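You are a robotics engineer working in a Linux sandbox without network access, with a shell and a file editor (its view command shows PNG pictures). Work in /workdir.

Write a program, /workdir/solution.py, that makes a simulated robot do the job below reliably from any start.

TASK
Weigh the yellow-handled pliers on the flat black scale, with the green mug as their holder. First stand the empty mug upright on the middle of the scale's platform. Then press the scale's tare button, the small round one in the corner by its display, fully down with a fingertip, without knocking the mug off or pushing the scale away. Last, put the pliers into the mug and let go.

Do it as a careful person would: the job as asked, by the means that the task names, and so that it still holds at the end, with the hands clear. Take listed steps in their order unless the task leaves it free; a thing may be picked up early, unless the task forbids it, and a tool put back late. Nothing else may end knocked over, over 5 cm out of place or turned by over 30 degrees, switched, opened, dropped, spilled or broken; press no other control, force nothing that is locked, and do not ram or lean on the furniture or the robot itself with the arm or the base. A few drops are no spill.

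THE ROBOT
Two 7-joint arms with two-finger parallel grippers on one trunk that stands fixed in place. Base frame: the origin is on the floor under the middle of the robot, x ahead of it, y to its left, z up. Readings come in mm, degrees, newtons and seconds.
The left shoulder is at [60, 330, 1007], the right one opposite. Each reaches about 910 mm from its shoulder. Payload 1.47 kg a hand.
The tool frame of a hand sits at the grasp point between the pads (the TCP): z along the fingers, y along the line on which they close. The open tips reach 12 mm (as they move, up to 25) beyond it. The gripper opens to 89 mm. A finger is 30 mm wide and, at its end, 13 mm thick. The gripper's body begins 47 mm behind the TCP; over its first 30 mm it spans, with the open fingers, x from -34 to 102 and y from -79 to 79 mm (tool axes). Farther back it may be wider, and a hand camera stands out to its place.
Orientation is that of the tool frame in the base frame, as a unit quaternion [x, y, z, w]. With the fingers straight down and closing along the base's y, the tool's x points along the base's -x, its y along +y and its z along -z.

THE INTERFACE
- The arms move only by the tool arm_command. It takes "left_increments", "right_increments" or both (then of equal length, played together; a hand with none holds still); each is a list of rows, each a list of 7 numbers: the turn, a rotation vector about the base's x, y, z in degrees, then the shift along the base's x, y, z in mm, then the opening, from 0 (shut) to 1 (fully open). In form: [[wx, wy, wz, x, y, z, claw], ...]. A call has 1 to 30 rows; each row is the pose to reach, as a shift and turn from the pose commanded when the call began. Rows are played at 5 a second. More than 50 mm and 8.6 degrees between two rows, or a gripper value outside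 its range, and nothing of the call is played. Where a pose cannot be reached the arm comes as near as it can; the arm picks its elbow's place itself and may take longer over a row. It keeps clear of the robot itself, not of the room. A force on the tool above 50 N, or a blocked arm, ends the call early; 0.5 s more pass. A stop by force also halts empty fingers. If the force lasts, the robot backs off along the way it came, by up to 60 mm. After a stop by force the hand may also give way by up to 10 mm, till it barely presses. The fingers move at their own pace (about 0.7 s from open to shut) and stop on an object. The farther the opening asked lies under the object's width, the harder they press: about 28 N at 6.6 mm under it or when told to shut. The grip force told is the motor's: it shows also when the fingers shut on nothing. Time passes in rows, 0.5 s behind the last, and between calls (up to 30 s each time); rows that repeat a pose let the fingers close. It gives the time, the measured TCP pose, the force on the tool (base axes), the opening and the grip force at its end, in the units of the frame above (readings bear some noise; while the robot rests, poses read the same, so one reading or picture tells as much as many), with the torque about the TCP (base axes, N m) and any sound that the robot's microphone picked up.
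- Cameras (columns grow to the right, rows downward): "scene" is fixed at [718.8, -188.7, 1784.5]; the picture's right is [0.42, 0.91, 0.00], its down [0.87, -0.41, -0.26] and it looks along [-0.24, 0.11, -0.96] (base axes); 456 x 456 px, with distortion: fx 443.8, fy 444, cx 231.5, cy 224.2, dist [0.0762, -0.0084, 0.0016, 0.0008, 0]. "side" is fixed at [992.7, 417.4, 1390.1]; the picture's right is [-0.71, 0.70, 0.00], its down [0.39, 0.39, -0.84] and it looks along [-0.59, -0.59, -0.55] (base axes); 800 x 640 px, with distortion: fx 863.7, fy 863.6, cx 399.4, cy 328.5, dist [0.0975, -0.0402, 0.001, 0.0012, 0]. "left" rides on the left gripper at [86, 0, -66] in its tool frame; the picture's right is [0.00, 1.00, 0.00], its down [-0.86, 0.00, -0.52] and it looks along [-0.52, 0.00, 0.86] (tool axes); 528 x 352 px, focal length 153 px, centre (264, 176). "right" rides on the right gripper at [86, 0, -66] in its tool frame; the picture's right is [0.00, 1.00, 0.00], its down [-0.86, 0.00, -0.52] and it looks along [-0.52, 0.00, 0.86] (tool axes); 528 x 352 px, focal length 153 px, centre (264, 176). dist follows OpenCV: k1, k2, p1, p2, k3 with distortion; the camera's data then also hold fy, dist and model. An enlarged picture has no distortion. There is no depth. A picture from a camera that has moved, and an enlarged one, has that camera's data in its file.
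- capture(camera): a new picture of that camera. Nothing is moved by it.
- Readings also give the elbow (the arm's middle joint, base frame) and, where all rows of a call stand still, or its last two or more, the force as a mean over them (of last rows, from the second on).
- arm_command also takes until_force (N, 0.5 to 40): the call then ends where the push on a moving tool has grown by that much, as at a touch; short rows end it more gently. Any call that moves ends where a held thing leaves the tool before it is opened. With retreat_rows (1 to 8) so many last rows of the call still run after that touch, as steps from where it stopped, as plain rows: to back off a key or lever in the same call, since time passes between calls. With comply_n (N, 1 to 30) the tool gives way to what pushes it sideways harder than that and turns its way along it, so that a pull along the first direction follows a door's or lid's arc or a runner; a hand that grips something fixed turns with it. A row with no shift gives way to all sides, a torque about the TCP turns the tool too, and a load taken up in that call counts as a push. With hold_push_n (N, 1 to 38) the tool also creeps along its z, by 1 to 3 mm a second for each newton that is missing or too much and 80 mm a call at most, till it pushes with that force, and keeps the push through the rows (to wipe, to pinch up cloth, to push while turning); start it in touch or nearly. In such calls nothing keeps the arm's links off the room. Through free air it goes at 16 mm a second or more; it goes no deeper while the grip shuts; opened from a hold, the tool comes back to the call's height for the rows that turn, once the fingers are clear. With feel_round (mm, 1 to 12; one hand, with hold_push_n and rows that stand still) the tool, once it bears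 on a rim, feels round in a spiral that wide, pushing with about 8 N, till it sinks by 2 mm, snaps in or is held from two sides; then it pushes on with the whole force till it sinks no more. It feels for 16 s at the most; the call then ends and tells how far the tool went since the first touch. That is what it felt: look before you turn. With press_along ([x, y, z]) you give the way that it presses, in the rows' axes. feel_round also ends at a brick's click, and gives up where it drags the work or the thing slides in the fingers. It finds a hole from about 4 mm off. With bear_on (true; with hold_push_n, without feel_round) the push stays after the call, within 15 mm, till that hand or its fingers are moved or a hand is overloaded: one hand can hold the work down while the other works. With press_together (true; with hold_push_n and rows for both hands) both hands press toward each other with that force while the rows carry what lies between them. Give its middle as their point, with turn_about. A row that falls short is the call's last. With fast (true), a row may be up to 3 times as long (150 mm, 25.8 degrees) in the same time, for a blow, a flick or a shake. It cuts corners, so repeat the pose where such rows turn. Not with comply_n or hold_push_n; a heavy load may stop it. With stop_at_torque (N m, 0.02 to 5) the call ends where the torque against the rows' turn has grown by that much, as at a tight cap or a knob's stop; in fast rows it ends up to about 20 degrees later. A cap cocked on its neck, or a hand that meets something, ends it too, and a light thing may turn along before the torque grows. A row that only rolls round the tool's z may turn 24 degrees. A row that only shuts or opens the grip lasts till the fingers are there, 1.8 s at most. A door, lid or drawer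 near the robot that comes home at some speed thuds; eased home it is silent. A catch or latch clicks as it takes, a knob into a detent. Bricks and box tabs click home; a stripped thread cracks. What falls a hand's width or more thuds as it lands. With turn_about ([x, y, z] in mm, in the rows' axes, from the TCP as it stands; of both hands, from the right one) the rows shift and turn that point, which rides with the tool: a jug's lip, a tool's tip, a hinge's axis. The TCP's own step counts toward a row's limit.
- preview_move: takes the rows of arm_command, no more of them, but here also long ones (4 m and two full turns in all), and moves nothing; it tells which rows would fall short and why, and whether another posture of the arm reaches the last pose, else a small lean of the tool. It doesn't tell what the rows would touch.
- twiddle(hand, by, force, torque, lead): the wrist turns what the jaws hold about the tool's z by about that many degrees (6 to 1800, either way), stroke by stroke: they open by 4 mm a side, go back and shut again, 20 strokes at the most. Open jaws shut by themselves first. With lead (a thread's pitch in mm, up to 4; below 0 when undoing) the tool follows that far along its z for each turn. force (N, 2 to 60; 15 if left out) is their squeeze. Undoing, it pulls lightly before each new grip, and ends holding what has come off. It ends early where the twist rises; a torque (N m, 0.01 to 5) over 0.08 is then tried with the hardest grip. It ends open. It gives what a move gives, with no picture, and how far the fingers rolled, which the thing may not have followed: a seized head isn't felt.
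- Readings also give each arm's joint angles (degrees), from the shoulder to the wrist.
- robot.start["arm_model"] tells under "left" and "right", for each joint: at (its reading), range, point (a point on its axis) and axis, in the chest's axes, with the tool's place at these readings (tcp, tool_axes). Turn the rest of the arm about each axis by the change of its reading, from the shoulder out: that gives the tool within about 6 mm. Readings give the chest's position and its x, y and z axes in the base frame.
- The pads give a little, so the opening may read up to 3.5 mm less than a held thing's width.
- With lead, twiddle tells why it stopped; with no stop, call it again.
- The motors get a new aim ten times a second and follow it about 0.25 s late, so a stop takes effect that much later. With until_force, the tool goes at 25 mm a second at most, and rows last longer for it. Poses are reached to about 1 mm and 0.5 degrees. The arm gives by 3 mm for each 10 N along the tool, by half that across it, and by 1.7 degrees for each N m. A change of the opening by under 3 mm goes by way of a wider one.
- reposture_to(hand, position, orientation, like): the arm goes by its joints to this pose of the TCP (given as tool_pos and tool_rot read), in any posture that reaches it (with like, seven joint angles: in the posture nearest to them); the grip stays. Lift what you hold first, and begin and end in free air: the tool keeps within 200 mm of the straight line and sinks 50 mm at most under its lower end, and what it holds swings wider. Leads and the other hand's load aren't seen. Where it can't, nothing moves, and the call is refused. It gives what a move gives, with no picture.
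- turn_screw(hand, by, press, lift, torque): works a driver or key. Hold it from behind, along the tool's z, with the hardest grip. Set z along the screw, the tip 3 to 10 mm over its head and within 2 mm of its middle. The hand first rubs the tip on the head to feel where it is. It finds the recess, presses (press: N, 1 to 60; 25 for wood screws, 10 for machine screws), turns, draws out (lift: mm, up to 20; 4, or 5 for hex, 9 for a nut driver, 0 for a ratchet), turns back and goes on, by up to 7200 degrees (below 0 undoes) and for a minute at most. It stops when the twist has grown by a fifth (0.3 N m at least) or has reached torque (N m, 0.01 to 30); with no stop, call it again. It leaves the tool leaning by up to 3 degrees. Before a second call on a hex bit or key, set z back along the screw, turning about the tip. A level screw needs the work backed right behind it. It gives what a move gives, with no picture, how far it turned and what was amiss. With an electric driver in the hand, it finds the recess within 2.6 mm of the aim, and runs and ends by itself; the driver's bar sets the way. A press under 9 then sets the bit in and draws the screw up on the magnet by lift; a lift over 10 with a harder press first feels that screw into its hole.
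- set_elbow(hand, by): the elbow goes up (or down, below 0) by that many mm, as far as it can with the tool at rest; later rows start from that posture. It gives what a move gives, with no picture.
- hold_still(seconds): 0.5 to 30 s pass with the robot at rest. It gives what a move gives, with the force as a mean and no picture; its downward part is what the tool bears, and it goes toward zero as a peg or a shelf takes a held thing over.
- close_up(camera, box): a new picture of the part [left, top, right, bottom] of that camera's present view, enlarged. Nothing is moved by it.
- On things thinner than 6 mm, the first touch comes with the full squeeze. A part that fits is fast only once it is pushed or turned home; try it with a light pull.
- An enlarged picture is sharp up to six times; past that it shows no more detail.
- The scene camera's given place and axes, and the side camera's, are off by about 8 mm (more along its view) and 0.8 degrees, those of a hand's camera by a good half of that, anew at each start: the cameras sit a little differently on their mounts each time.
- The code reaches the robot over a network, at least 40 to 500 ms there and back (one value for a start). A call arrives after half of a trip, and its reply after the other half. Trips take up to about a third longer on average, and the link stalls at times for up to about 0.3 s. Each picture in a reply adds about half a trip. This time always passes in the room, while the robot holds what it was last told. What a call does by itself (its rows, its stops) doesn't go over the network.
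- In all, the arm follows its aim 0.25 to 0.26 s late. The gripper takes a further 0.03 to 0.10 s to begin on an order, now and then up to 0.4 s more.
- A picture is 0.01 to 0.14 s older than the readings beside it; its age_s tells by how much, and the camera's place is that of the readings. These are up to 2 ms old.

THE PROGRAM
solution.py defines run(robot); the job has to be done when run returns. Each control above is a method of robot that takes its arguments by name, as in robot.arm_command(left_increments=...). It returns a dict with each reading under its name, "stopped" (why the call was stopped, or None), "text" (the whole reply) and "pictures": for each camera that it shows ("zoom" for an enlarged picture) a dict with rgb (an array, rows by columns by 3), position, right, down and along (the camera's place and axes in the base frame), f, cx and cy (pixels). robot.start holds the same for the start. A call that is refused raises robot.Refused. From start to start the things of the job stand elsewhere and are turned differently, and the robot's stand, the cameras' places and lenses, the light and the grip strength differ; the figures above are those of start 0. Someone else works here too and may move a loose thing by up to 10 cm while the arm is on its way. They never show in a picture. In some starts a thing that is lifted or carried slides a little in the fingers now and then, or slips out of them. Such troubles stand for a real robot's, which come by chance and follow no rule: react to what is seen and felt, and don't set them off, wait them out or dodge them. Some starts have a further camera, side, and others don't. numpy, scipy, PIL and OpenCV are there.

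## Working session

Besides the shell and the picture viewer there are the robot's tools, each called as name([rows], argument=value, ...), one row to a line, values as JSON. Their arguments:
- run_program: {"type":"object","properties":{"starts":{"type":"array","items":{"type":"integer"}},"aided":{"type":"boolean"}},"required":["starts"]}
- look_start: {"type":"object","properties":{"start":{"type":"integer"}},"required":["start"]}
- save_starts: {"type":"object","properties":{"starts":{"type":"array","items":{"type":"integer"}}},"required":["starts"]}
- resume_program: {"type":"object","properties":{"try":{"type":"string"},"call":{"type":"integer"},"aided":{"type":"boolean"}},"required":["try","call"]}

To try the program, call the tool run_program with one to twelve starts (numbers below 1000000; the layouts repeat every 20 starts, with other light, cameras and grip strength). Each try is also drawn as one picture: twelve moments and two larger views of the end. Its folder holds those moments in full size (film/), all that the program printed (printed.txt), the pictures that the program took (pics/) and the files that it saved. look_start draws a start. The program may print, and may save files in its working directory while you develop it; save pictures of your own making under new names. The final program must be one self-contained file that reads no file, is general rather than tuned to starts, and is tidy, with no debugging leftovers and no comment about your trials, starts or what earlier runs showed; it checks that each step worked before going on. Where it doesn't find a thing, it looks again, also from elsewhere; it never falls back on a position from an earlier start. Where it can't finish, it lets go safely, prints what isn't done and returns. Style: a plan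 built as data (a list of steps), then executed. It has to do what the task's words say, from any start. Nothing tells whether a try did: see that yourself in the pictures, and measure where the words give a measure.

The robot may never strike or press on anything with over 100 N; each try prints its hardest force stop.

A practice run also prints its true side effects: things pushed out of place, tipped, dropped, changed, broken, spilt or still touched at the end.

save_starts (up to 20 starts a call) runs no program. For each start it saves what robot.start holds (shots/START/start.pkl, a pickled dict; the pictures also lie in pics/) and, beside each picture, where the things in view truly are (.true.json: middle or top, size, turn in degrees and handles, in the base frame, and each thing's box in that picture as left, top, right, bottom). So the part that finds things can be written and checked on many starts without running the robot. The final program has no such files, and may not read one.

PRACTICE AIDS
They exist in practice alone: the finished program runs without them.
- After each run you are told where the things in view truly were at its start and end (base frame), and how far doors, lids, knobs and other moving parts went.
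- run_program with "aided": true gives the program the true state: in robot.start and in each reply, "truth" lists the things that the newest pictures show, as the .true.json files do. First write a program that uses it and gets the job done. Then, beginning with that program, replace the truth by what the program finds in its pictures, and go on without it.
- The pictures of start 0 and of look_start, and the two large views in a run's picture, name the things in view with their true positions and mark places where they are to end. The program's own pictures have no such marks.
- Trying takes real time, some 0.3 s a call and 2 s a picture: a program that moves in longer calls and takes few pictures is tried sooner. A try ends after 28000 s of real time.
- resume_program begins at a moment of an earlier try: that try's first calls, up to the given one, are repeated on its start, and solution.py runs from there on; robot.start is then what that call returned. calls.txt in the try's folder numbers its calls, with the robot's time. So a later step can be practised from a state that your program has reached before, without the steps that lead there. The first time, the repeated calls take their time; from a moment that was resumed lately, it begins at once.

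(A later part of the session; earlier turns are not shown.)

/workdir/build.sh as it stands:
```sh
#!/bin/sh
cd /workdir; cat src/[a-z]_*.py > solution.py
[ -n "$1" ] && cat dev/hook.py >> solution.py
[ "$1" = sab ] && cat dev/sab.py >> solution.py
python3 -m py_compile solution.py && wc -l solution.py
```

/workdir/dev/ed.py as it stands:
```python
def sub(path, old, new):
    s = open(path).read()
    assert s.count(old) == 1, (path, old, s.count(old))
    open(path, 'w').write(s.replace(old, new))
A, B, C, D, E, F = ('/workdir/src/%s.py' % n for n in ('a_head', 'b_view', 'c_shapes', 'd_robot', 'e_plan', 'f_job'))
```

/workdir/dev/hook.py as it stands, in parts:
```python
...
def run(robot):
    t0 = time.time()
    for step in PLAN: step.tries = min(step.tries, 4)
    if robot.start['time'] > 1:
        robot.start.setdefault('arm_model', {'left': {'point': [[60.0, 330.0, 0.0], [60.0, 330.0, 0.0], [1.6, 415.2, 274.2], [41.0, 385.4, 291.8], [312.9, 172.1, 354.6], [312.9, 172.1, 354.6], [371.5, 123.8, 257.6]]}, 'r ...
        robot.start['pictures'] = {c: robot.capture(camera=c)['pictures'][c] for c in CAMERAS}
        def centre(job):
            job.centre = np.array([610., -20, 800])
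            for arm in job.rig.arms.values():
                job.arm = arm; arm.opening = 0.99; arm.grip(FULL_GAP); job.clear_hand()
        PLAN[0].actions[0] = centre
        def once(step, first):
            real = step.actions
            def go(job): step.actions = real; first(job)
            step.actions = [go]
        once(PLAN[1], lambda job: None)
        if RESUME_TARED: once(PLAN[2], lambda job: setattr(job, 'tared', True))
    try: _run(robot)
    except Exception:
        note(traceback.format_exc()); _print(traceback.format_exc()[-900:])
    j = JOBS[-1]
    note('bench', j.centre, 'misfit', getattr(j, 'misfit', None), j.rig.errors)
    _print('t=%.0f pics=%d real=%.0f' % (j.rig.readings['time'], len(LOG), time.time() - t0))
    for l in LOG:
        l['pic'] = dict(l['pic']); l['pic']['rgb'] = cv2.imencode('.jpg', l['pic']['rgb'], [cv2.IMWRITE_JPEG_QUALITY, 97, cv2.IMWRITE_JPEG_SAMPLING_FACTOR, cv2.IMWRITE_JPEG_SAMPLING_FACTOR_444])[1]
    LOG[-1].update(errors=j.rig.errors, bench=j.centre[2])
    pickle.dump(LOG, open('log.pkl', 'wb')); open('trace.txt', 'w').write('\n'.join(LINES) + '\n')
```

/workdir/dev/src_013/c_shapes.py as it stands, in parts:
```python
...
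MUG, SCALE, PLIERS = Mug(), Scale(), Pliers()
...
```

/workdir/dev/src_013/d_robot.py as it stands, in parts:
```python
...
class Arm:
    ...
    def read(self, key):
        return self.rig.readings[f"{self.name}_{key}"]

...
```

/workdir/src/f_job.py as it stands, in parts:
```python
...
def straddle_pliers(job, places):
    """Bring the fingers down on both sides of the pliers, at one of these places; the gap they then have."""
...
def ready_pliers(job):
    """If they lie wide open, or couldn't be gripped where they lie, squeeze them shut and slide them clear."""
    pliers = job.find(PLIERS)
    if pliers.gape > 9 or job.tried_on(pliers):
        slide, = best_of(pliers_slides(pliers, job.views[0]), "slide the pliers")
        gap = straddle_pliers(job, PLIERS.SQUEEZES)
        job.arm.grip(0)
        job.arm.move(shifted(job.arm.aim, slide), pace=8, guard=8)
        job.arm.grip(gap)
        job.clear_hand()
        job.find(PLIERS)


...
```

View /workdir/dev/t.png

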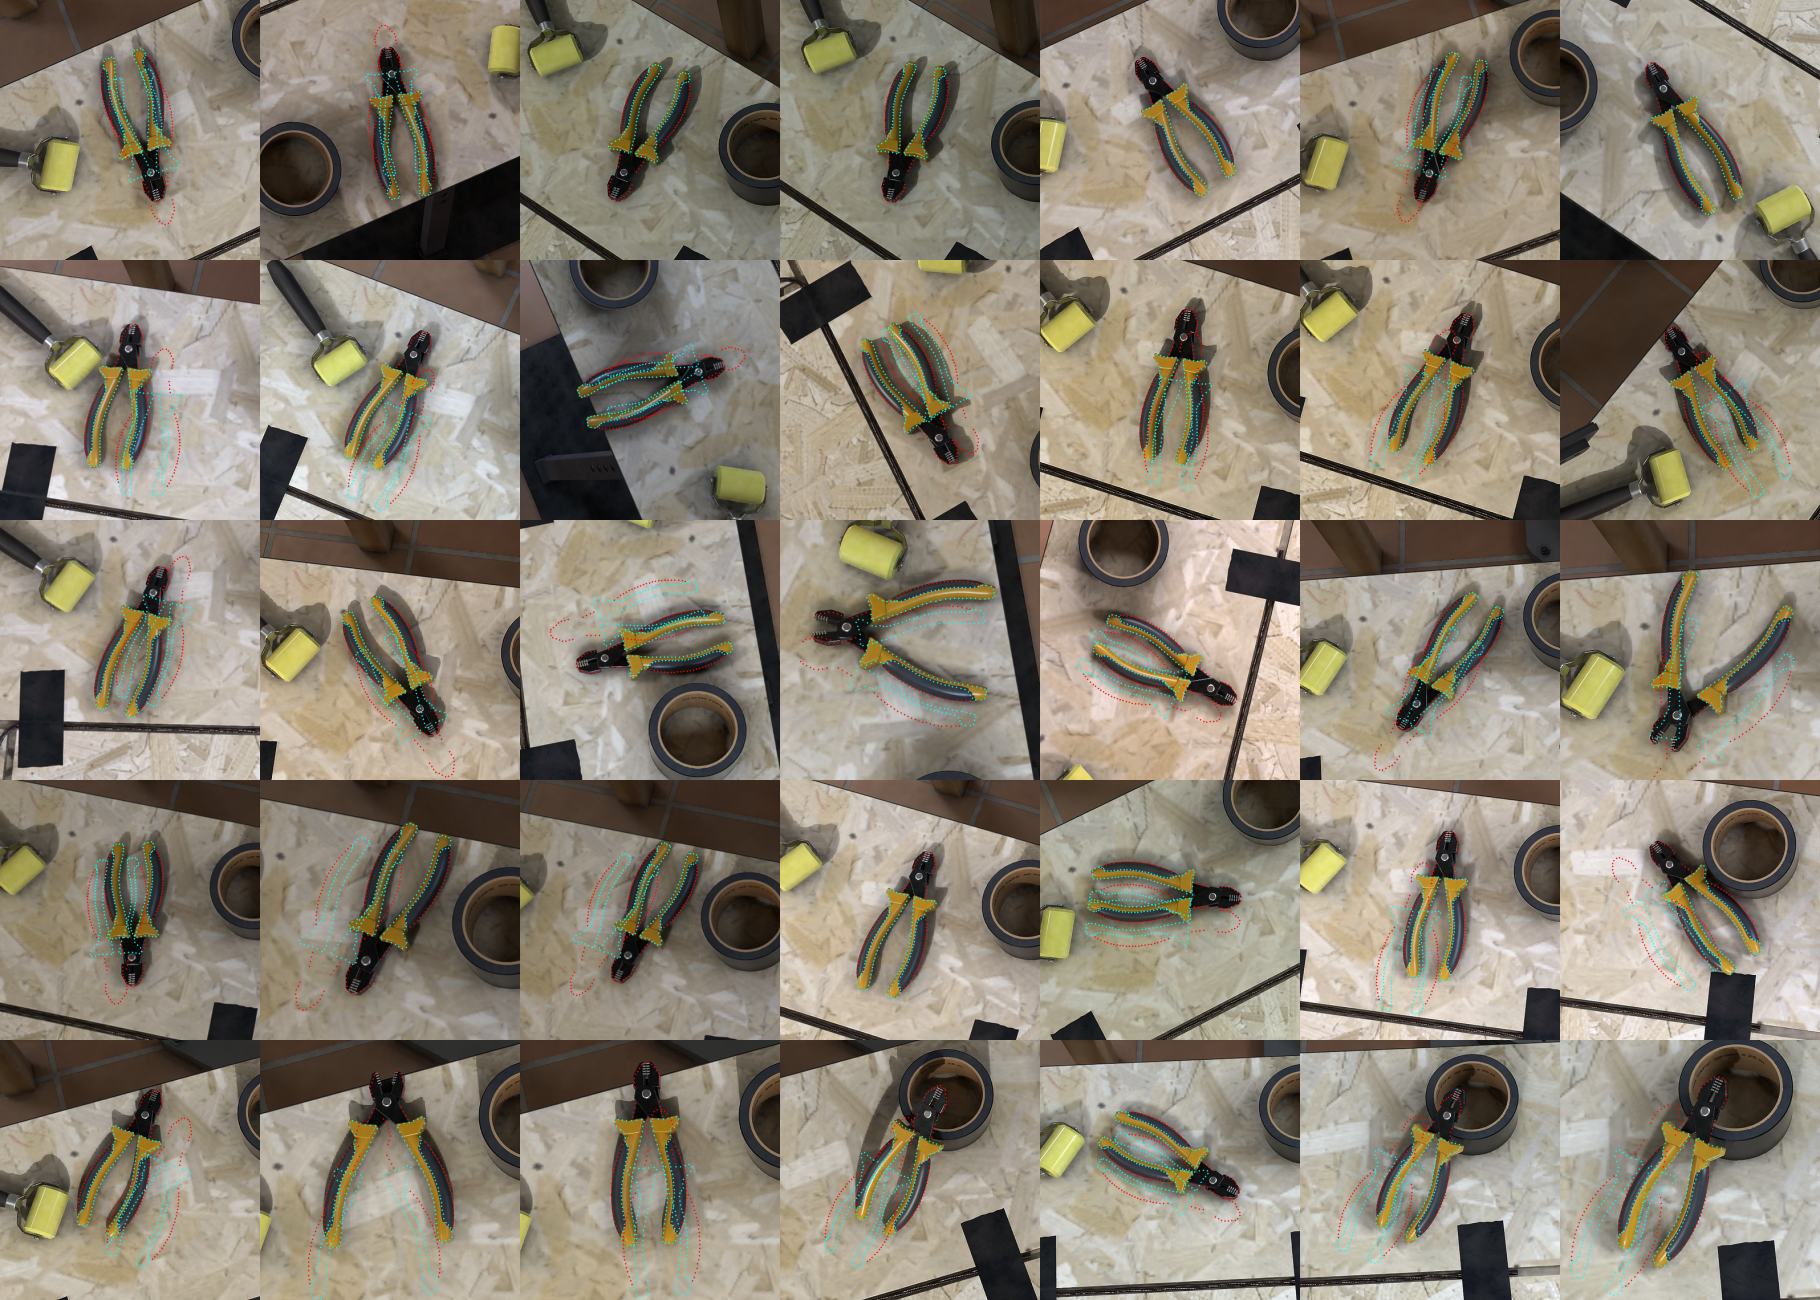

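```bash
cd /workdir; cat > /tmp/e2.py <<'EOF'
exec(open('/workdir/dev/ed.py').read())
sub(F, "gap = straddle_pliers(job, PLIERS.SQUEEZES)", "gap = straddle_pliers(job, PLIERS.SQUEEZES + PLIERS.HOLDS)")
sub('/workdir/dev/hook.py', "min(step.tries, 4)", "min(step.tries, 5)")
EOF
python3 /tmp/e2.py && ./build.sh dev
```

```text
1306 solution.py
```

run_program(starts=[100,101,102,103,104,105,106,107,108,109,110,111])

```text
start 100: the program ran to its end; ended at 200 s after 126 calls; force stops 0; side effects: none; picture: runs/014_start100/film.png
truly, at the start (base frame, mm): mug middle [767.0, 13.0, 847.0], turned -127.0 degrees; kitchen scale pan top [580.0, 68.0, 818.0], turned 0.0 degrees; kitchen scale tare button middle [635.0, -36.0, 819.0], slid to -0.0 (shut 0.0, open 2.0); pliers middle [553.0, -356.0, 808.0], turned 172.0 degrees; duct tape roll middle [532.0, -174.0, 825.0], turned -52.0 degrees; pliers handle middle [546.0, -331.0, 809.0], turned to 0.0 degrees (shut 0.0, open 28.0)
truly, at the end (base frame, mm): mug middle [574.0, 53.0, 865.0], turned -116.0 degrees; kitchen scale pan top [580.0, 68.0, 818.0], turned 0.0 degrees; kitchen scale tare button middle [635.0, -36.0, 819.0], slid to -0.0 (shut 0.0, open 2.0); pliers middle [583.0, 82.0, 899.0], turned 40.0 degrees; roller wheel middle [558.0, -439.0, 816.0], turned to -0.2 degrees (shut 0.0, open 360.0); seam roller middle [519.0, -501.0, 812.0], turned -122.0 degrees; duct tape roll middle [532.0, -174.0, 825.0], turned -52.0 degrees; pliers handle middle [601.0, 66.0, 909.0], turned to 0.1 degrees (shut 0.0, open 28.0); tape measure middle [573.0, -609.0, 817.0], turned -21.0 degrees; tape strip middle [699.0, -460.0, 800.0], turned -86.0 degrees; tape strip middle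 [705.0, -168.0, 800.0], turned -87.0 degrees; kitchen scale middle [580.0, 50.0, 809.0], turned 0.0 degrees; pencil middle [325.0, -655.0, 804.0], turned -98.0 degrees
truly, parts that move: kitchen scale tare button slides from 0 (shut) to 2 (open) mm: -0 at the start, -0 to 2 on the way, -0 at the end; pliers handle turns from 0 (shut) to 28 (open) degrees: 0 at the start, 0 to 0.1 on the way, 0.1 at the end; roller wheel turns from 0 (shut) to 360 (open) degrees: -0.2 at the start, -0.2 to -0.2 on the way, -0.2 at the end; tape release button slides from 0 (shut) to 3 (open) mm: -0 at the start, -0 to -0 on the way, -0 at the end; measuring tape slides from 0 (shut) to 50 (open) mm: 44 at the start, 44 to 50 on the way, 50 at the end
Done.
t=193 pics=65 real=376

start 101: the program ran to its end; ended at 184 s after 126 calls; force stops 0; side effects: none; picture: runs/014_start101/film.png
truly, at the start (base frame, mm): mug middle [769.0, 66.0, 847.0], turned 42.0 degrees; kitchen scale pan top [580.0, 118.0, 818.0], turned 0.0 degrees; kitchen scale tare button middle [635.0, 14.0, 819.0], slid to -0.0 (shut 0.0, open 2.0); pliers middle [598.0, -275.0, 808.0], turned 29.0 degrees; kitchen scale middle [580.0, 100.0, 809.0], turned 0.0 degrees; duct tape roll middle [532.0, -124.0, 825.0], turned -52.0 degrees
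truly, at the end (base frame, mm): mug middle [590.0, 133.0, 865.0], turned 53.0 degrees; kitchen scale pan top [580.0, 118.0, 818.0], turned 0.0 degrees; kitchen scale tare button middle [635.0, 14.0, 819.0], slid to -0.0 (shut 0.0, open 2.0); pliers middle [579.0, 130.0, 899.0], turned 48.0 degrees; roller wheel middle [558.0, -389.0, 816.0], turned to -0.2 degrees (shut 0.0, open 360.0); seam roller middle [519.0, -451.0, 812.0], turned -122.0 degrees; pliers handle middle [600.0, 117.0, 909.0], turned to 0.0 degrees (shut 0.0, open 28.0); tape release button middle [596.0, -532.0, 817.0], slid to -0.0 (shut 0.0, open 3.0); tape measure middle [573.0, -559.0, 817.0], turned -21.0 degrees; duct tape roll middle [532.0, -124.0, 825.0], turned -52.0 degrees; tape strip middle [699.0, -410.0, 800.0], turned -86.0 degrees; measuring tape middle [610.0, -601.0, 817.0], slid to 44.0 (shut 0.0, open 50.0); kitchen scale middle [580.0, 100.0, 809.0], turned 0.0 degrees; pencil middle [325.0, -605.0, 804.0], turned -98.0 degrees; measuring tape middle [657.0, -619.0, 817.0], slid to 50.0 (shut 0.0, open 50.0)
truly, parts that move: kitchen scale tare button slides from 0 (shut) to 2 (open) mm: -0 at the start, -0 to 2 on the way, -0 at the end; pliers handle turns from 0 (shut) to 28 (open) degrees: 0 at the start, 0 to 0 on the way, 0 at the end; roller wheel turns from 0 (shut) to 360 (open) degrees: -0.2 at the start, -0.2 to -0.2 on the way, -0.2 at the end; tape release button slides from 0 (shut) to 3 (open) mm: -0 at the start, -0 to -0 on the way, -0 at the end; measuring tape slides from 0 (shut) to 50 (open) mm: 44 at the start, 44 to 50 on the way, 50 at the end
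Done.
t=178 pics=65 real=358

start 102: the program ran to its end; ended at 287 s after 165 calls; force stops 0; side effects: none; picture: runs/014_start102/film.png
truly, at the start (base frame, mm): mug middle [853.0, 26.0, 847.0], turned 88.0 degrees; kitchen scale pan top [580.0, 118.0, 818.0], turned 0.0 degrees; kitchen scale tare button middle [635.0, 14.0, 819.0], slid to -0.0 (shut 0.0, open 2.0); pliers middle [594.0, -247.0, 808.0], turned 8.0 degrees; duct tape roll middle [532.0, -124.0, 825.0], turned -52.0 degrees; kitchen scale middle [580.0, 100.0, 809.0], turned 0.0 degrees
truly, at the end (base frame, mm): mug middle [583.0, 137.0, 865.0], turned 75.0 degrees; kitchen scale pan top [580.0, 118.0, 818.0], turned 0.0 degrees; kitchen scale tare button middle [635.0, 14.0, 819.0], slid to -0.0 (shut 0.0, open 2.0); pliers middle [579.0, 131.0, 899.0], turned 41.0 degrees; roller wheel middle [558.0, -389.0, 816.0], turned to -0.2 degrees (shut 0.0, open 360.0); seam roller middle [519.0, -451.0, 812.0], turned -122.0 degrees; pliers handle middle [599.0, 116.0, 909.0], turned to 0.3 degrees (shut 0.0, open 28.0); tape release button middle [596.0, -532.0, 817.0], slid to -0.0 (shut 0.0, open 3.0); tape measure middle [573.0, -559.0, 817.0], turned -21.0 degrees; duct tape roll middle [532.0, -124.0, 825.0], turned -52.0 degrees; tape strip middle [699.0, -410.0, 800.0], turned -86.0 degrees; kitchen scale middle [580.0, 100.0, 809.0], turned 0.0 degrees; pencil middle [325.0, -605.0, 804.0], turned -98.0 degrees; measuring tape middle [657.0, -619.0, 817.0], slid to 50.0 (shut 0.0, open 50.0)
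truly, parts that move: kitchen scale tare button slides from 0 (shut) to 2 (open) mm: -0 at the start, -0 to 2 on the way, -0 at the end; pliers handle turns from 0 (shut) to 28 (open) degrees: 0 at the start, 0 to 28 on the way, 0.3 at the end; roller wheel turns from 0 (shut) to 360 (open) degrees: -0.2 at the start, -0.2 to -0.2 on the way, -0.2 at the end; tape release button slides from 0 (shut) to 3 (open) mm: -0 at the start, -0 to -0 on the way, -0 at the end; measuring tape slides from 0 (shut) to 50 (open) mm: 50 at the start, 44 to 50 on the way, 50 at the end
put the pliers into the mug: the pliers can't be seen at the expected place
Done.
t=280 pics=83 real=485

start 103: the program ran to its end; ended at 195 s after 134 calls; force stops 0; side effects: none; picture: runs/014_start103/film.png
truly, at the start (base frame, mm): mug middle [752.0, 16.0, 847.0], turned 1.0 degrees; kitchen scale pan top [580.0, 118.0, 818.0], turned 0.0 degrees; kitchen scale tare button middle [635.0, 14.0, 819.0], slid to -0.0 (shut 0.0, open 2.0); pliers middle [557.0, -267.0, 808.0], turned 146.0 degrees; duct tape roll middle [532.0, -124.0, 825.0], turned -52.0 degrees; pliers handle middle [562.0, -242.0, 809.0], turned to 0.0 degrees (shut 0.0, open 28.0); kitchen scale middle [580.0, 100.0, 809.0], turned 0.0 degrees; roller wheel middle [558.0, -389.0, 816.0], turned to -0.2 degrees (shut 0.0, open 360.0)
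truly, at the end (base frame, mm): mug middle [598.0, 118.0, 865.0], turned 4.0 degrees; kitchen scale pan top [580.0, 118.0, 818.0], turned 0.0 degrees; kitchen scale tare button middle [635.0, 14.0, 819.0], slid to -0.0 (shut 0.0, open 2.0); pliers middle [581.0, 130.0, 899.0], turned 35.0 degrees; roller wheel middle [558.0, -389.0, 816.0], turned to -0.2 degrees (shut 0.0, open 360.0); seam roller middle [519.0, -451.0, 812.0], turned -122.0 degrees; pliers handle middle [599.0, 113.0, 908.0], turned to 0.2 degrees (shut 0.0, open 28.0); tape release button middle [596.0, -532.0, 817.0], slid to -0.0 (shut 0.0, open 3.0); duct tape roll middle [532.0, -124.0, 825.0], turned -52.0 degrees; tape measure middle [573.0, -559.0, 817.0], turned -21.0 degrees; tape strip middle [699.0, -410.0, 800.0], turned -86.0 degrees; measuring tape middle [610.0, -601.0, 817.0], slid to 44.0 (shut 0.0, open 50.0); kitchen scale middle [580.0, 100.0, 809.0], turned 0.0 degrees; pencil middle [325.0, -605.0, 804.0], turned -98.0 degrees; measuring tape middle [657.0, -619.0, 817.0], slid to 50.0 (shut 0.0, open 50.0)
truly, parts that move: kitchen scale tare button slides from 0 (shut) to 2 (open) mm: -0 at the start, -0 to 2 on the way, -0 at the end; pliers handle turns from 0 (shut) to 28 (open) degrees: 0 at the start, 0 to 0.2 on the way, 0.2 at the end; roller wheel turns from 0 (shut) to 360 (open) degrees: -0.2 at the start, -0.2 to -0.2 on the way, -0.2 at the end; tape release button slides from 0 (shut) to 3 (open) mm: -0 at the start, -0 to -0 on the way, -0 at the end; measuring tape slides from 0 (shut) to 50 (open) mm: 44 at the start, 44 to 50 on the way, 50 at the end
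Done.
t=189 pics=70 real=389

start 104: the program ran to its end; ended at 268 s after 134 calls; force stops 0; side effects: none; picture: runs/014_start104/film.png
truly, at the start (base frame, mm): mug middle [773.0, 78.0, 847.0], turned -41.0 degrees; kitchen scale pan top [580.0, 168.0, 818.0], turned 0.0 degrees; kitchen scale tare button middle [635.0, 64.0, 819.0], slid to -0.0 (shut 0.0, open 2.0); pliers middle [580.0, -223.0, 808.0], turned -121.0 degrees; duct tape roll middle [532.0, -74.0, 825.0], turned -52.0 degrees; kitchen scale middle [580.0, 150.0, 809.0], turned 0.0 degrees
truly, at the end (base frame, mm): mug middle [598.0, 164.0, 865.0], turned -8.0 degrees; kitchen scale pan top [580.0, 168.0, 818.0], turned 0.0 degrees; kitchen scale tare button middle [635.0, 64.0, 819.0], slid to -0.0 (shut 0.0, open 2.0); pliers middle [581.0, 179.0, 900.0], turned 38.0 degrees; roller wheel middle [558.0, -339.0, 816.0], turned to -0.2 degrees (shut 0.0, open 360.0); seam roller middle [519.0, -401.0, 812.0], turned -122.0 degrees; pliers handle middle [601.0, 162.0, 908.0], turned to 1.6 degrees (shut 0.0, open 28.0); tape release button middle [596.0, -482.0, 817.0], slid to -0.0 (shut 0.0, open 3.0); tape measure middle [573.0, -509.0, 817.0], turned -21.0 degrees; measuring tape middle [610.0, -551.0, 817.0], slid to 44.0 (shut 0.0, open 50.0); tape strip middle [699.0, -360.0, 800.0], turned -86.0 degrees; kitchen scale middle [580.0, 150.0, 809.0], turned 0.0 degrees; pencil middle [325.0, -555.0, 804.0], turned -98.0 degrees; duct tape roll middle [532.0, -74.0, 825.0], turned -52.0 degrees; measuring tape middle [657.0, -569.0, 817.0], slid to 50.0 (shut 0.0, open 50.0); eraser middle [375.0, -630.0, 806.0], turned -65.0 degrees
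truly, parts that move: kitchen scale tare button slides from 0 (shut) to 2 (open) mm: -0 at the start, -0 to 2 on the way, -0 at the end; pliers handle turns from 0 (shut) to 28 (open) degrees: 0 at the start, 0 to 1.6 on the way, 1.6 at the end; roller wheel turns from 0 (shut) to 360 (open) degrees: -0.2 at the start, -0.2 to -0.2 on the way, -0.2 at the end; tape release button slides from 0 (shut) to 3 (open) mm: -0 at the start, -0 to -0 on the way, -0 at the end; measuring tape slides from 0 (shut) to 50 (open) mm: 44 at the start, 44 to 50 on the way, 50 at the end
Done.
t=257 pics=70 real=401

start 105: the program ran to its end; ended at 281 s after 155 calls; force stops 0; side effects: none; picture: runs/014_start105/film.png
truly, at the start (base frame, mm): mug middle [775.0, 5.0, 847.0], turned 82.0 degrees; kitchen scale pan top [580.0, 68.0, 818.0], turned 0.0 degrees; kitchen scale tare button middle [635.0, -36.0, 819.0], slid to -0.0 (shut 0.0, open 2.0); pliers middle [579.0, -295.0, 808.0], turned 2.0 degrees; duct tape roll middle [532.0, -174.0, 825.0], turned -52.0 degrees; pliers handle middle [590.0, -319.0, 809.0], turned to 0.0 degrees (shut 0.0, open 28.0); kitchen scale middle [580.0, 50.0, 809.0], turned 0.0 degrees; roller wheel middle [558.0, -439.0, 816.0], turned to -0.2 degrees (shut 0.0, open 360.0)
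truly, at the end (base frame, mm): mug middle [584.0, 85.0, 865.0], turned 72.0 degrees; kitchen scale pan top [580.0, 68.0, 818.0], turned 0.0 degrees; kitchen scale tare button middle [635.0, -36.0, 819.0], slid to -0.0 (shut 0.0, open 2.0); pliers middle [579.0, 80.0, 899.0], turned 41.0 degrees; roller wheel middle [558.0, -439.0, 816.0], turned to -0.2 degrees (shut 0.0, open 360.0); seam roller middle [519.0, -501.0, 812.0], turned -122.0 degrees; duct tape roll middle [532.0, -174.0, 825.0], turned -52.0 degrees; pliers handle middle [599.0, 63.0, 909.0], turned to 0.9 degrees (shut 0.0, open 28.0); tape release button middle [596.0, -582.0, 817.0], slid to -0.0 (shut 0.0, open 3.0); tape measure middle [573.0, -609.0, 817.0], turned -21.0 degrees; tape strip middle [699.0, -460.0, 800.0], turned -86.0 degrees; kitchen scale middle [580.0, 50.0, 809.0], turned 0.0 degrees; pencil middle [325.0, -655.0, 804.0], turned -98.0 degrees; tape strip middle [705.0, -168.0, 800.0], turned -87.0 degrees
truly, parts that move: kitchen scale tare button slides from 0 (shut) to 2 (open) mm: -0 at the start, -0 to 2 on the way, -0 at the end; pliers handle turns from 0 (shut) to 28 (open) degrees: 0 at the start, 0 to 0.9 on the way, 0.9 at the end; roller wheel turns from 0 (shut) to 360 (open) degrees: -0.2 at the start, -0.2 to -0.2 on the way, -0.2 at the end; tape release button slides from 0 (shut) to 3 (open) mm: -0 at the start, -0 to -0 on the way, -0 at the end; measuring tape slides from 0 (shut) to 50 (open) mm: 44 at the start, 44 to 50 on the way, 50 at the end
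put the pliers into the mug: the right arm stopped: stopped in row 11 (right hand): the held thing left the tool; the commanded pose is now the measured one
Done.
t=272 pics=81 real=470

start 106: the program ran to its end; ended at 250 s after 157 calls; force stops 0; side effects: none; picture: runs/014_start106/film.png
truly, at the start (base frame, mm): mug middle [882.0, 44.0, 847.0], turned 69.0 degrees; kitchen scale pan top [580.0, 168.0, 818.0], turned 0.0 degrees; kitchen scale tare button middle [635.0, 64.0, 819.0], slid to -0.0 (shut 0.0, open 2.0); pliers middle [530.0, -240.0, 808.0], turned -37.0 degrees; duct tape roll middle [532.0, -74.0, 825.0], turned -52.0 degrees; pliers handle middle [524.0, -265.0, 809.0], turned to 0.0 degrees (shut 0.0, open 28.0); roller wheel middle [558.0, -339.0, 816.0], turned to -0.2 degrees (shut 0.0, open 360.0); kitchen scale middle [580.0, 150.0, 809.0], turned 0.0 degrees; seam roller middle [519.0, -401.0, 812.0], turned -122.0 degrees
truly, at the end (base frame, mm): mug middle [581.0, 188.0, 865.0], turned 80.0 degrees; kitchen scale pan top [580.0, 168.0, 818.0], turned 0.0 degrees; kitchen scale tare button middle [635.0, 64.0, 819.0], slid to -0.0 (shut 0.0, open 2.0); pliers middle [577.0, 183.0, 899.0], turned 50.0 degrees; pliers handle middle [599.0, 170.0, 908.0], turned to 0.4 degrees (shut 0.0, open 28.0); seam roller middle [519.0, -401.0, 812.0], turned -122.0 degrees; roller wheel middle [558.0, -339.0, 816.0], turned to -0.2 degrees (shut 0.0, open 360.0); tape release button middle [596.0, -482.0, 817.0], slid to -0.0 (shut 0.0, open 3.0); tape measure middle [573.0, -509.0, 817.0], turned -21.0 degrees; kitchen scale middle [580.0, 150.0, 809.0], turned 0.0 degrees; tape strip middle [699.0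, -360.0, 800.0], turned -86.0 degrees; pencil middle [325.0, -555.0, 804.0], turned -98.0 degrees; measuring tape middle [657.0, -569.0, 817.0], slid to 50.0 (shut 0.0, open 50.0); duct tape roll middle [532.0, -74.0, 825.0], turned -52.0 degrees; eraser middle [375.0, -630.0, 806.0], turned -65.0 degrees; paint brush middle [260.0, -580.0, 808.0], turned 94.0 degrees
truly, parts that move: kitchen scale tare button slides from 0 (shut) to 2 (open) mm: -0 at the start, -0 to 2 on the way, -0 at the end; pliers handle turns from 0 (shut) to 28 (open) degrees: 0 at the start, 0 to 2.2 on the way, 0.4 at the end; roller wheel turns from 0 (shut) to 360 (open) degrees: -0.2 at the start, -0.2 to -0.2 on the way, -0.2 at the end; tape release button slides from 0 (shut) to 3 (open) mm: -0 at the start, -0 to -0 on the way, -0 at the end; measuring tape slides from 0 (shut) to 50 (open) mm: 50 at the start, 44 to 50 on the way, 50 at the end
put the pliers into the mug: the right arm stopped: stopped in row 11 (right hand): the held thing left the tool; the commanded pose is now the measured one
Done.
t=244 pics=81 real=452

start 107: the program ran to its end; ended at 193 s after 126 calls; force stops 0; side effects: none; picture: runs/014_start107/film.png
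truly, at the start (base frame, mm): mug middle [886.0, 52.0, 847.0], turned -32.0 degrees; kitchen scale pan top [580.0, 168.0, 818.0], turned 0.0 degrees; kitchen scale tare button middle [635.0, 64.0, 819.0], slid to -0.0 (shut 0.0, open 2.0); pliers middle [582.0, -275.0, 808.0], turned 5.0 degrees; kitchen scale middle [580.0, 150.0, 809.0], turned 0.0 degrees; duct tape roll middle [532.0, -74.0, 825.0], turned -52.0 degrees
truly, at the end (base frame, mm): mug middle [597.0, 162.0, 865.0], turned -8.0 degrees; kitchen scale pan top [580.0, 168.0, 818.0], turned 0.0 degrees; kitchen scale tare button middle [635.0, 64.0, 819.0], slid to -0.0 (shut 0.0, open 2.0); pliers middle [578.0, 177.0, 900.0], turned 51.0 degrees; seam roller middle [520.0, -401.0, 812.0], turned -122.0 degrees; roller wheel middle [559.0, -338.0, 816.0], turned to -0.2 degrees (shut 0.0, open 360.0); pliers handle middle [600.0, 161.0, 909.0], turned to 3.4 degrees (shut 0.0, open 28.0); tape release button middle [596.0, -481.0, 817.0], slid to -0.0 (shut 0.0, open 3.0); tape measure middle [573.0, -508.0, 817.0], turned -21.0 degrees; measuring tape middle [611.0, -551.0, 817.0], slid to 44.0 (shut 0.0, open 50.0); tape strip middle [699.0, -360.0, 800.0], turned -85.0 degrees; kitchen scale middle [580.0, 150.0, 809.0], turned 0.0 degrees; pencil middle [325.0, -555.0, 804.0], turned -98.0 degrees; measuring tape middle [657.0, -569.0, 817.0], slid to 50.0 (shut 0.0, open 50.0); duct tape roll middle [532.0, -74.0, 825.0], turned -52.0 degrees; eraser middle [375.0, -630.0, 806.0], turned -65.0 degrees
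truly, parts that move: kitchen scale tare button slides from 0 (shut) to 2 (open) mm: -0 at the start, -0 to 2 on the way, -0 at the end; pliers handle turns from 0 (shut) to 28 (open) degrees: 0 at the start, 0 to 3.4 on the way, 3.4 at the end; roller wheel turns from 0 (shut) to 360 (open) degrees: -0.2 at the start, -0.2 to -0.2 on the way, -0.2 at the end; tape release button slides from 0 (shut) to 3 (open) mm: -0 at the start, -0 to -0 on the way, -0 at the end; measuring tape slides from 0 (shut) to 50 (open) mm: 44 at the start, 44 to 50 on the way, 50 at the end
Done.
t=186 pics=65 real=361

start 108: the program ran to its end; ended at 199 s after 126 calls; force stops 0; side effects: none; picture: runs/014_start108/film.png
truly, at the start (base frame, mm): mug middle [799.0, 27.0, 847.0], turned 139.0 degrees; kitchen scale pan top [580.0, 118.0, 818.0], turned 0.0 degrees; kitchen scale tare button middle [635.0, 14.0, 819.0], slid to -0.0 (shut 0.0, open 2.0); pliers middle [580.0, -273.0, 808.0], turned -121.0 degrees; duct tape roll middle [532.0, -124.0, 825.0], turned -52.0 degrees; kitchen scale middle [580.0, 100.0, 809.0], turned 0.0 degrees; pliers handle middle [554.0, -270.0, 809.0], turned to 0.0 degrees (shut 0.0, open 28.0); roller wheel middle [558.0, -389.0, 816.0], turned to -0.2 degrees (shut 0.0, open 360.0)
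truly, at the end (base frame, mm): mug middle [566.0, 127.0, 865.0], turned 133.0 degrees; kitchen scale pan top [580.0, 118.0, 818.0], turned 0.0 degrees; kitchen scale tare button middle [635.0, 14.0, 819.0], slid to -0.0 (shut 0.0, open 2.0); pliers middle [578.0, 127.0, 900.0], turned 43.0 degrees; roller wheel middle [558.0, -389.0, 816.0], turned to -0.2 degrees (shut 0.0, open 360.0); seam roller middle [519.0, -451.0, 812.0], turned -122.0 degrees; pliers handle middle [598.0, 112.0, 908.0], turned to 0.4 degrees (shut 0.0, open 28.0); tape release button middle [596.0, -532.0, 817.0], slid to -0.0 (shut 0.0, open 3.0); tape measure middle [573.0, -559.0, 817.0], turned -21.0 degrees; duct tape roll middle [532.0, -124.0, 825.0], turned -52.0 degrees; tape strip middle [699.0, -410.0, 800.0], turned -86.0 degrees; measuring tape middle [610.0, -601.0, 817.0], slid to 44.0 (shut 0.0, open 50.0); kitchen scale middle [580.0, 100.0, 809.0], turned 0.0 degrees; measuring tape middle [657.0, -619.0, 817.0], slid to 50.0 (shut 0.0, open 50.0)
truly, parts that move: kitchen scale tare button slides from 0 (shut) to 2 (open) mm: -0 at the start, -0 to 2 on the way, -0 at the end; pliers handle turns from 0 (shut) to 28 (open) degrees: 0 at the start, 0 to 0.4 on the way, 0.4 at the end; roller wheel turns from 0 (shut) to 360 (open) degrees: -0.2 at the start, -0.2 to -0.2 on the way, -0.2 at the end; tape release button slides from 0 (shut) to 3 (open) mm: -0 at the start, -0 to -0 on the way, -0 at the end; measuring tape slides from 0 (shut) to 50 (open) mm: 44 at the start, 44 to 50 on the way, 50 at the end
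Done.
t=192 pics=65 real=374

start 109: the program ran to its end; ended at 250 s after 126 calls; force stops 0; side effects: none; picture: runs/014_start109/film.png
truly, at the start (base frame, mm): mug middle [847.0, 86.0, 847.0], turned -159.0 degrees; kitchen scale pan top [580.0, 168.0, 818.0], turned 0.0 degrees; kitchen scale tare button middle [635.0, 64.0, 819.0], slid to -0.0 (shut 0.0, open 2.0); pliers middle [570.0, -260.0, 808.0], turned 0.0 degrees; duct tape roll middle [532.0, -74.0, 825.0], turned -52.0 degrees; kitchen scale middle [580.0, 150.0, 809.0], turned 0.0 degrees; pliers handle middle [581.0, -284.0, 809.0], turned to 0.0 degrees (shut 0.0, open 28.0); roller wheel middle [558.0, -339.0, 816.0], turned to -0.2 degrees (shut 0.0, open 360.0)
truly, at the end (base frame, mm): mug middle [563.0, 160.0, 865.0], turned -165.0 degrees; kitchen scale pan top [580.0, 168.0, 818.0], turned 0.0 degrees; kitchen scale tare button middle [635.0, 64.0, 819.0], slid to -0.0 (shut 0.0, open 2.0); pliers middle [579.0, 177.0, 899.0], turned 47.0 degrees; pliers handle middle [600.0, 163.0, 909.0], turned to 0.7 degrees (shut 0.0, open 28.0); seam roller middle [519.0, -401.0, 812.0], turned -122.0 degrees; roller wheel middle [558.0, -339.0, 816.0], turned to -0.2 degrees (shut 0.0, open 360.0); tape release button middle [596.0, -482.0, 817.0], slid to -0.0 (shut 0.0, open 3.0); tape measure middle [573.0, -509.0, 817.0], turned -21.0 degrees; measuring tape middle [610.0, -551.0, 817.0], slid to 44.0 (shut 0.0, open 50.0); kitchen scale middle [580.0, 150.0, 809.0], turned 0.0 degrees; tape strip middle [699.0, -360.0, 800.0], turned -86.0 degrees; pencil middle [325.0, -555.0, 804.0], turned -98.0 degrees; measuring tape middle [657.0, -569.0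, 817.0], slid to 50.0 (shut 0.0, open 50.0); eraser middle [375.0, -630.0, 806.0], turned -65.0 degrees; duct tape roll middle [532.0, -74.0, 825.0], turned -52.0 degrees
truly, parts that move: kitchen scale tare button slides from 0 (shut) to 2 (open) mm: -0 at the start, -0 to 2 on the way, -0 at the end; pliers handle turns from 0 (shut) to 28 (open) degrees: 0 at the start, 0 to 0.7 on the way, 0.7 at the end; roller wheel turns from 0 (shut) to 360 (open) degrees: -0.2 at the start, -0.2 to -0.2 on the way, -0.2 at the end; tape release button slides from 0 (shut) to 3 (open) mm: -0 at the start, -0 to -0 on the way, -0 at the end; measuring tape slides from 0 (shut) to 50 (open) mm: 44 at the start, 44 to 50 on the way, 50 at the end
Done.
t=240 pics=65 real=388

start 110: the program ran to its end; ended at 214 s after 126 calls; force stops 0; side effects: none; picture: runs/014_start110/film.png
truly, at the start (base frame, mm): mug middle [754.0, -14.0, 847.0], turned -83.0 degrees; kitchen scale pan top [580.0, 118.0, 818.0], turned 0.0 degrees; kitchen scale tare button middle [635.0, 14.0, 819.0], slid to -0.0 (shut 0.0, open 2.0); pliers middle [519.0, -270.0, 808.0], turned 173.0 degrees; duct tape roll middle [532.0, -124.0, 825.0], turned -52.0 degrees; pliers handle middle [512.0, -245.0, 809.0], turned to 0.0 degrees (shut 0.0, open 28.0); kitchen scale middle [580.0, 100.0, 809.0], turned 0.0 degrees; roller wheel middle [558.0, -389.0, 816.0], turned to -0.2 degrees (shut 0.0, open 360.0)
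truly, at the end (base frame, mm): mug middle [571.0, 98.0, 865.0], turned -115.0 degrees; kitchen scale pan top [580.0, 118.0, 818.0], turned 0.0 degrees; kitchen scale tare button middle [635.0, 14.0, 819.0], slid to -0.0 (shut 0.0, open 2.0); pliers middle [579.0, 127.0, 899.0], turned 45.0 degrees; roller wheel middle [558.0, -389.0, 816.0], turned to -0.2 degrees (shut 0.0, open 360.0); seam roller middle [519.0, -451.0, 812.0], turned -122.0 degrees; pliers handle middle [599.0, 112.0, 909.0], turned to 0.6 degrees (shut 0.0, open 28.0); tape release button middle [596.0, -532.0, 817.0], slid to -0.0 (shut 0.0, open 3.0); tape measure middle [573.0, -559.0, 817.0], turned -21.0 degrees; duct tape roll middle [532.0, -124.0, 825.0], turned -52.0 degrees; tape strip middle [699.0, -410.0, 800.0], turned -86.0 degrees; measuring tape middle [610.0, -601.0, 817.0], slid to 44.0 (shut 0.0, open 50.0); kitchen scale middle [580.0, 100.0, 809.0], turned 0.0 degrees; pencil middle [325.0, -605.0, 804.0], turned -98.0 degrees; measuring tape middle [657.0, -619.0, 817.0], slid to 50.0 (shut 0.0, open 50.0)
truly, parts that move: kitchen scale tare button slides from 0 (shut) to 2 (open) mm: -0 at the start, -0 to 2 on the way, -0 at the end; pliers handle turns from 0 (shut) to 28 (open) degrees: 0 at the start, 0 to 0.6 on the way, 0.6 at the end; roller wheel turns from 0 (shut) to 360 (open) degrees: -0.2 at the start, -0.2 to -0.2 on the way, -0.2 at the end; tape release button slides from 0 (shut) to 3 (open) mm: -0 at the start, -0 to -0 on the way, -0 at the end; measuring tape slides from 0 (shut) to 50 (open) mm: 44 at the start, 44 to 50 on the way, 50 at the end
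Done.
t=206 pics=65 real=376

start 111: the program ran to its end; ended at 236 s after 126 calls; force stops 0; side effects: none; picture: runs/014_start111/film.png
truly, at the start (base frame, mm): mug middle [771.0, 73.0, 847.0], turned 15.0 degrees; kitchen scale pan top [580.0, 118.0, 818.0], turned 0.0 degrees; kitchen scale tare button middle [635.0, 14.0, 819.0], slid to -0.0 (shut 0.0, open 2.0); pliers middle [662.0, -266.0, 808.0], turned -87.0 degrees; duct tape roll middle [532.0, -124.0, 825.0], turned -52.0 degrees; pliers handle middle [638.0, -277.0, 809.0], turned to 0.0 degrees (shut 0.0, open 28.0); roller wheel middle [558.0, -389.0, 816.0], turned to -0.2 degrees (shut 0.0, open 360.0); kitchen scale middle [580.0, 100.0, 809.0], turned 0.0 degrees
truly, at the end (base frame, mm): mug middle [596.0, 120.0, 865.0], turned 13.0 degrees; kitchen scale pan top [580.0, 118.0, 818.0], turned 0.0 degrees; kitchen scale tare button middle [635.0, 14.0, 819.0], slid to -0.0 (shut 0.0, open 2.0); pliers middle [579.0, 128.0, 899.0], turned 40.0 degrees; roller wheel middle [558.0, -389.0, 816.0], turned to -0.2 degrees (shut 0.0, open 360.0); seam roller middle [519.0, -451.0, 812.0], turned -122.0 degrees; pliers handle middle [599.0, 113.0, 908.0], turned to 0.5 degrees (shut 0.0, open 28.0); duct tape roll middle [532.0, -124.0, 825.0], turned -52.0 degrees; tape release button middle [596.0, -532.0, 817.0], slid to -0.0 (shut 0.0, open 3.0); tape measure middle [573.0, -559.0, 817.0], turned -21.0 degrees; tape strip middle [699.0, -410.0, 800.0], turned -86.0 degrees; measuring tape middle [610.0, -601.0, 817.0], slid to 44.0 (shut 0.0, open 50.0); kitchen scale middle [580.0, 100.0, 809.0], turned 0.0 degrees; pencil middle [325.0, -605.0,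 804.0], turned -98.0 degrees; measuring tape middle [657.0, -619.0, 817.0], slid to 50.0 (shut 0.0, open 50.0); tape strip middle [705.0, -118.0, 800.0], turned -87.0 degrees
truly, parts that move: kitchen scale tare button slides from 0 (shut) to 2 (open) mm: -0 at the start, -0 to 2 on the way, -0 at the end; pliers handle turns from 0 (shut) to 28 (open) degrees: 0 at the start, 0 to 0.5 on the way, 0.5 at the end; roller wheel turns from 0 (shut) to 360 (open) degrees: -0.2 at the start, -0.2 to -0.2 on the way, -0.2 at the end; tape release button slides from 0 (shut) to 3 (open) mm: -0 at the start, -0 to -0 on the way, -0 at the end; measuring tape slides from 0 (shut) to 50 (open) mm: 44 at the start, 44 to 50 on the way, 50 at the end
Done.
t=227 pics=65 real=380
```

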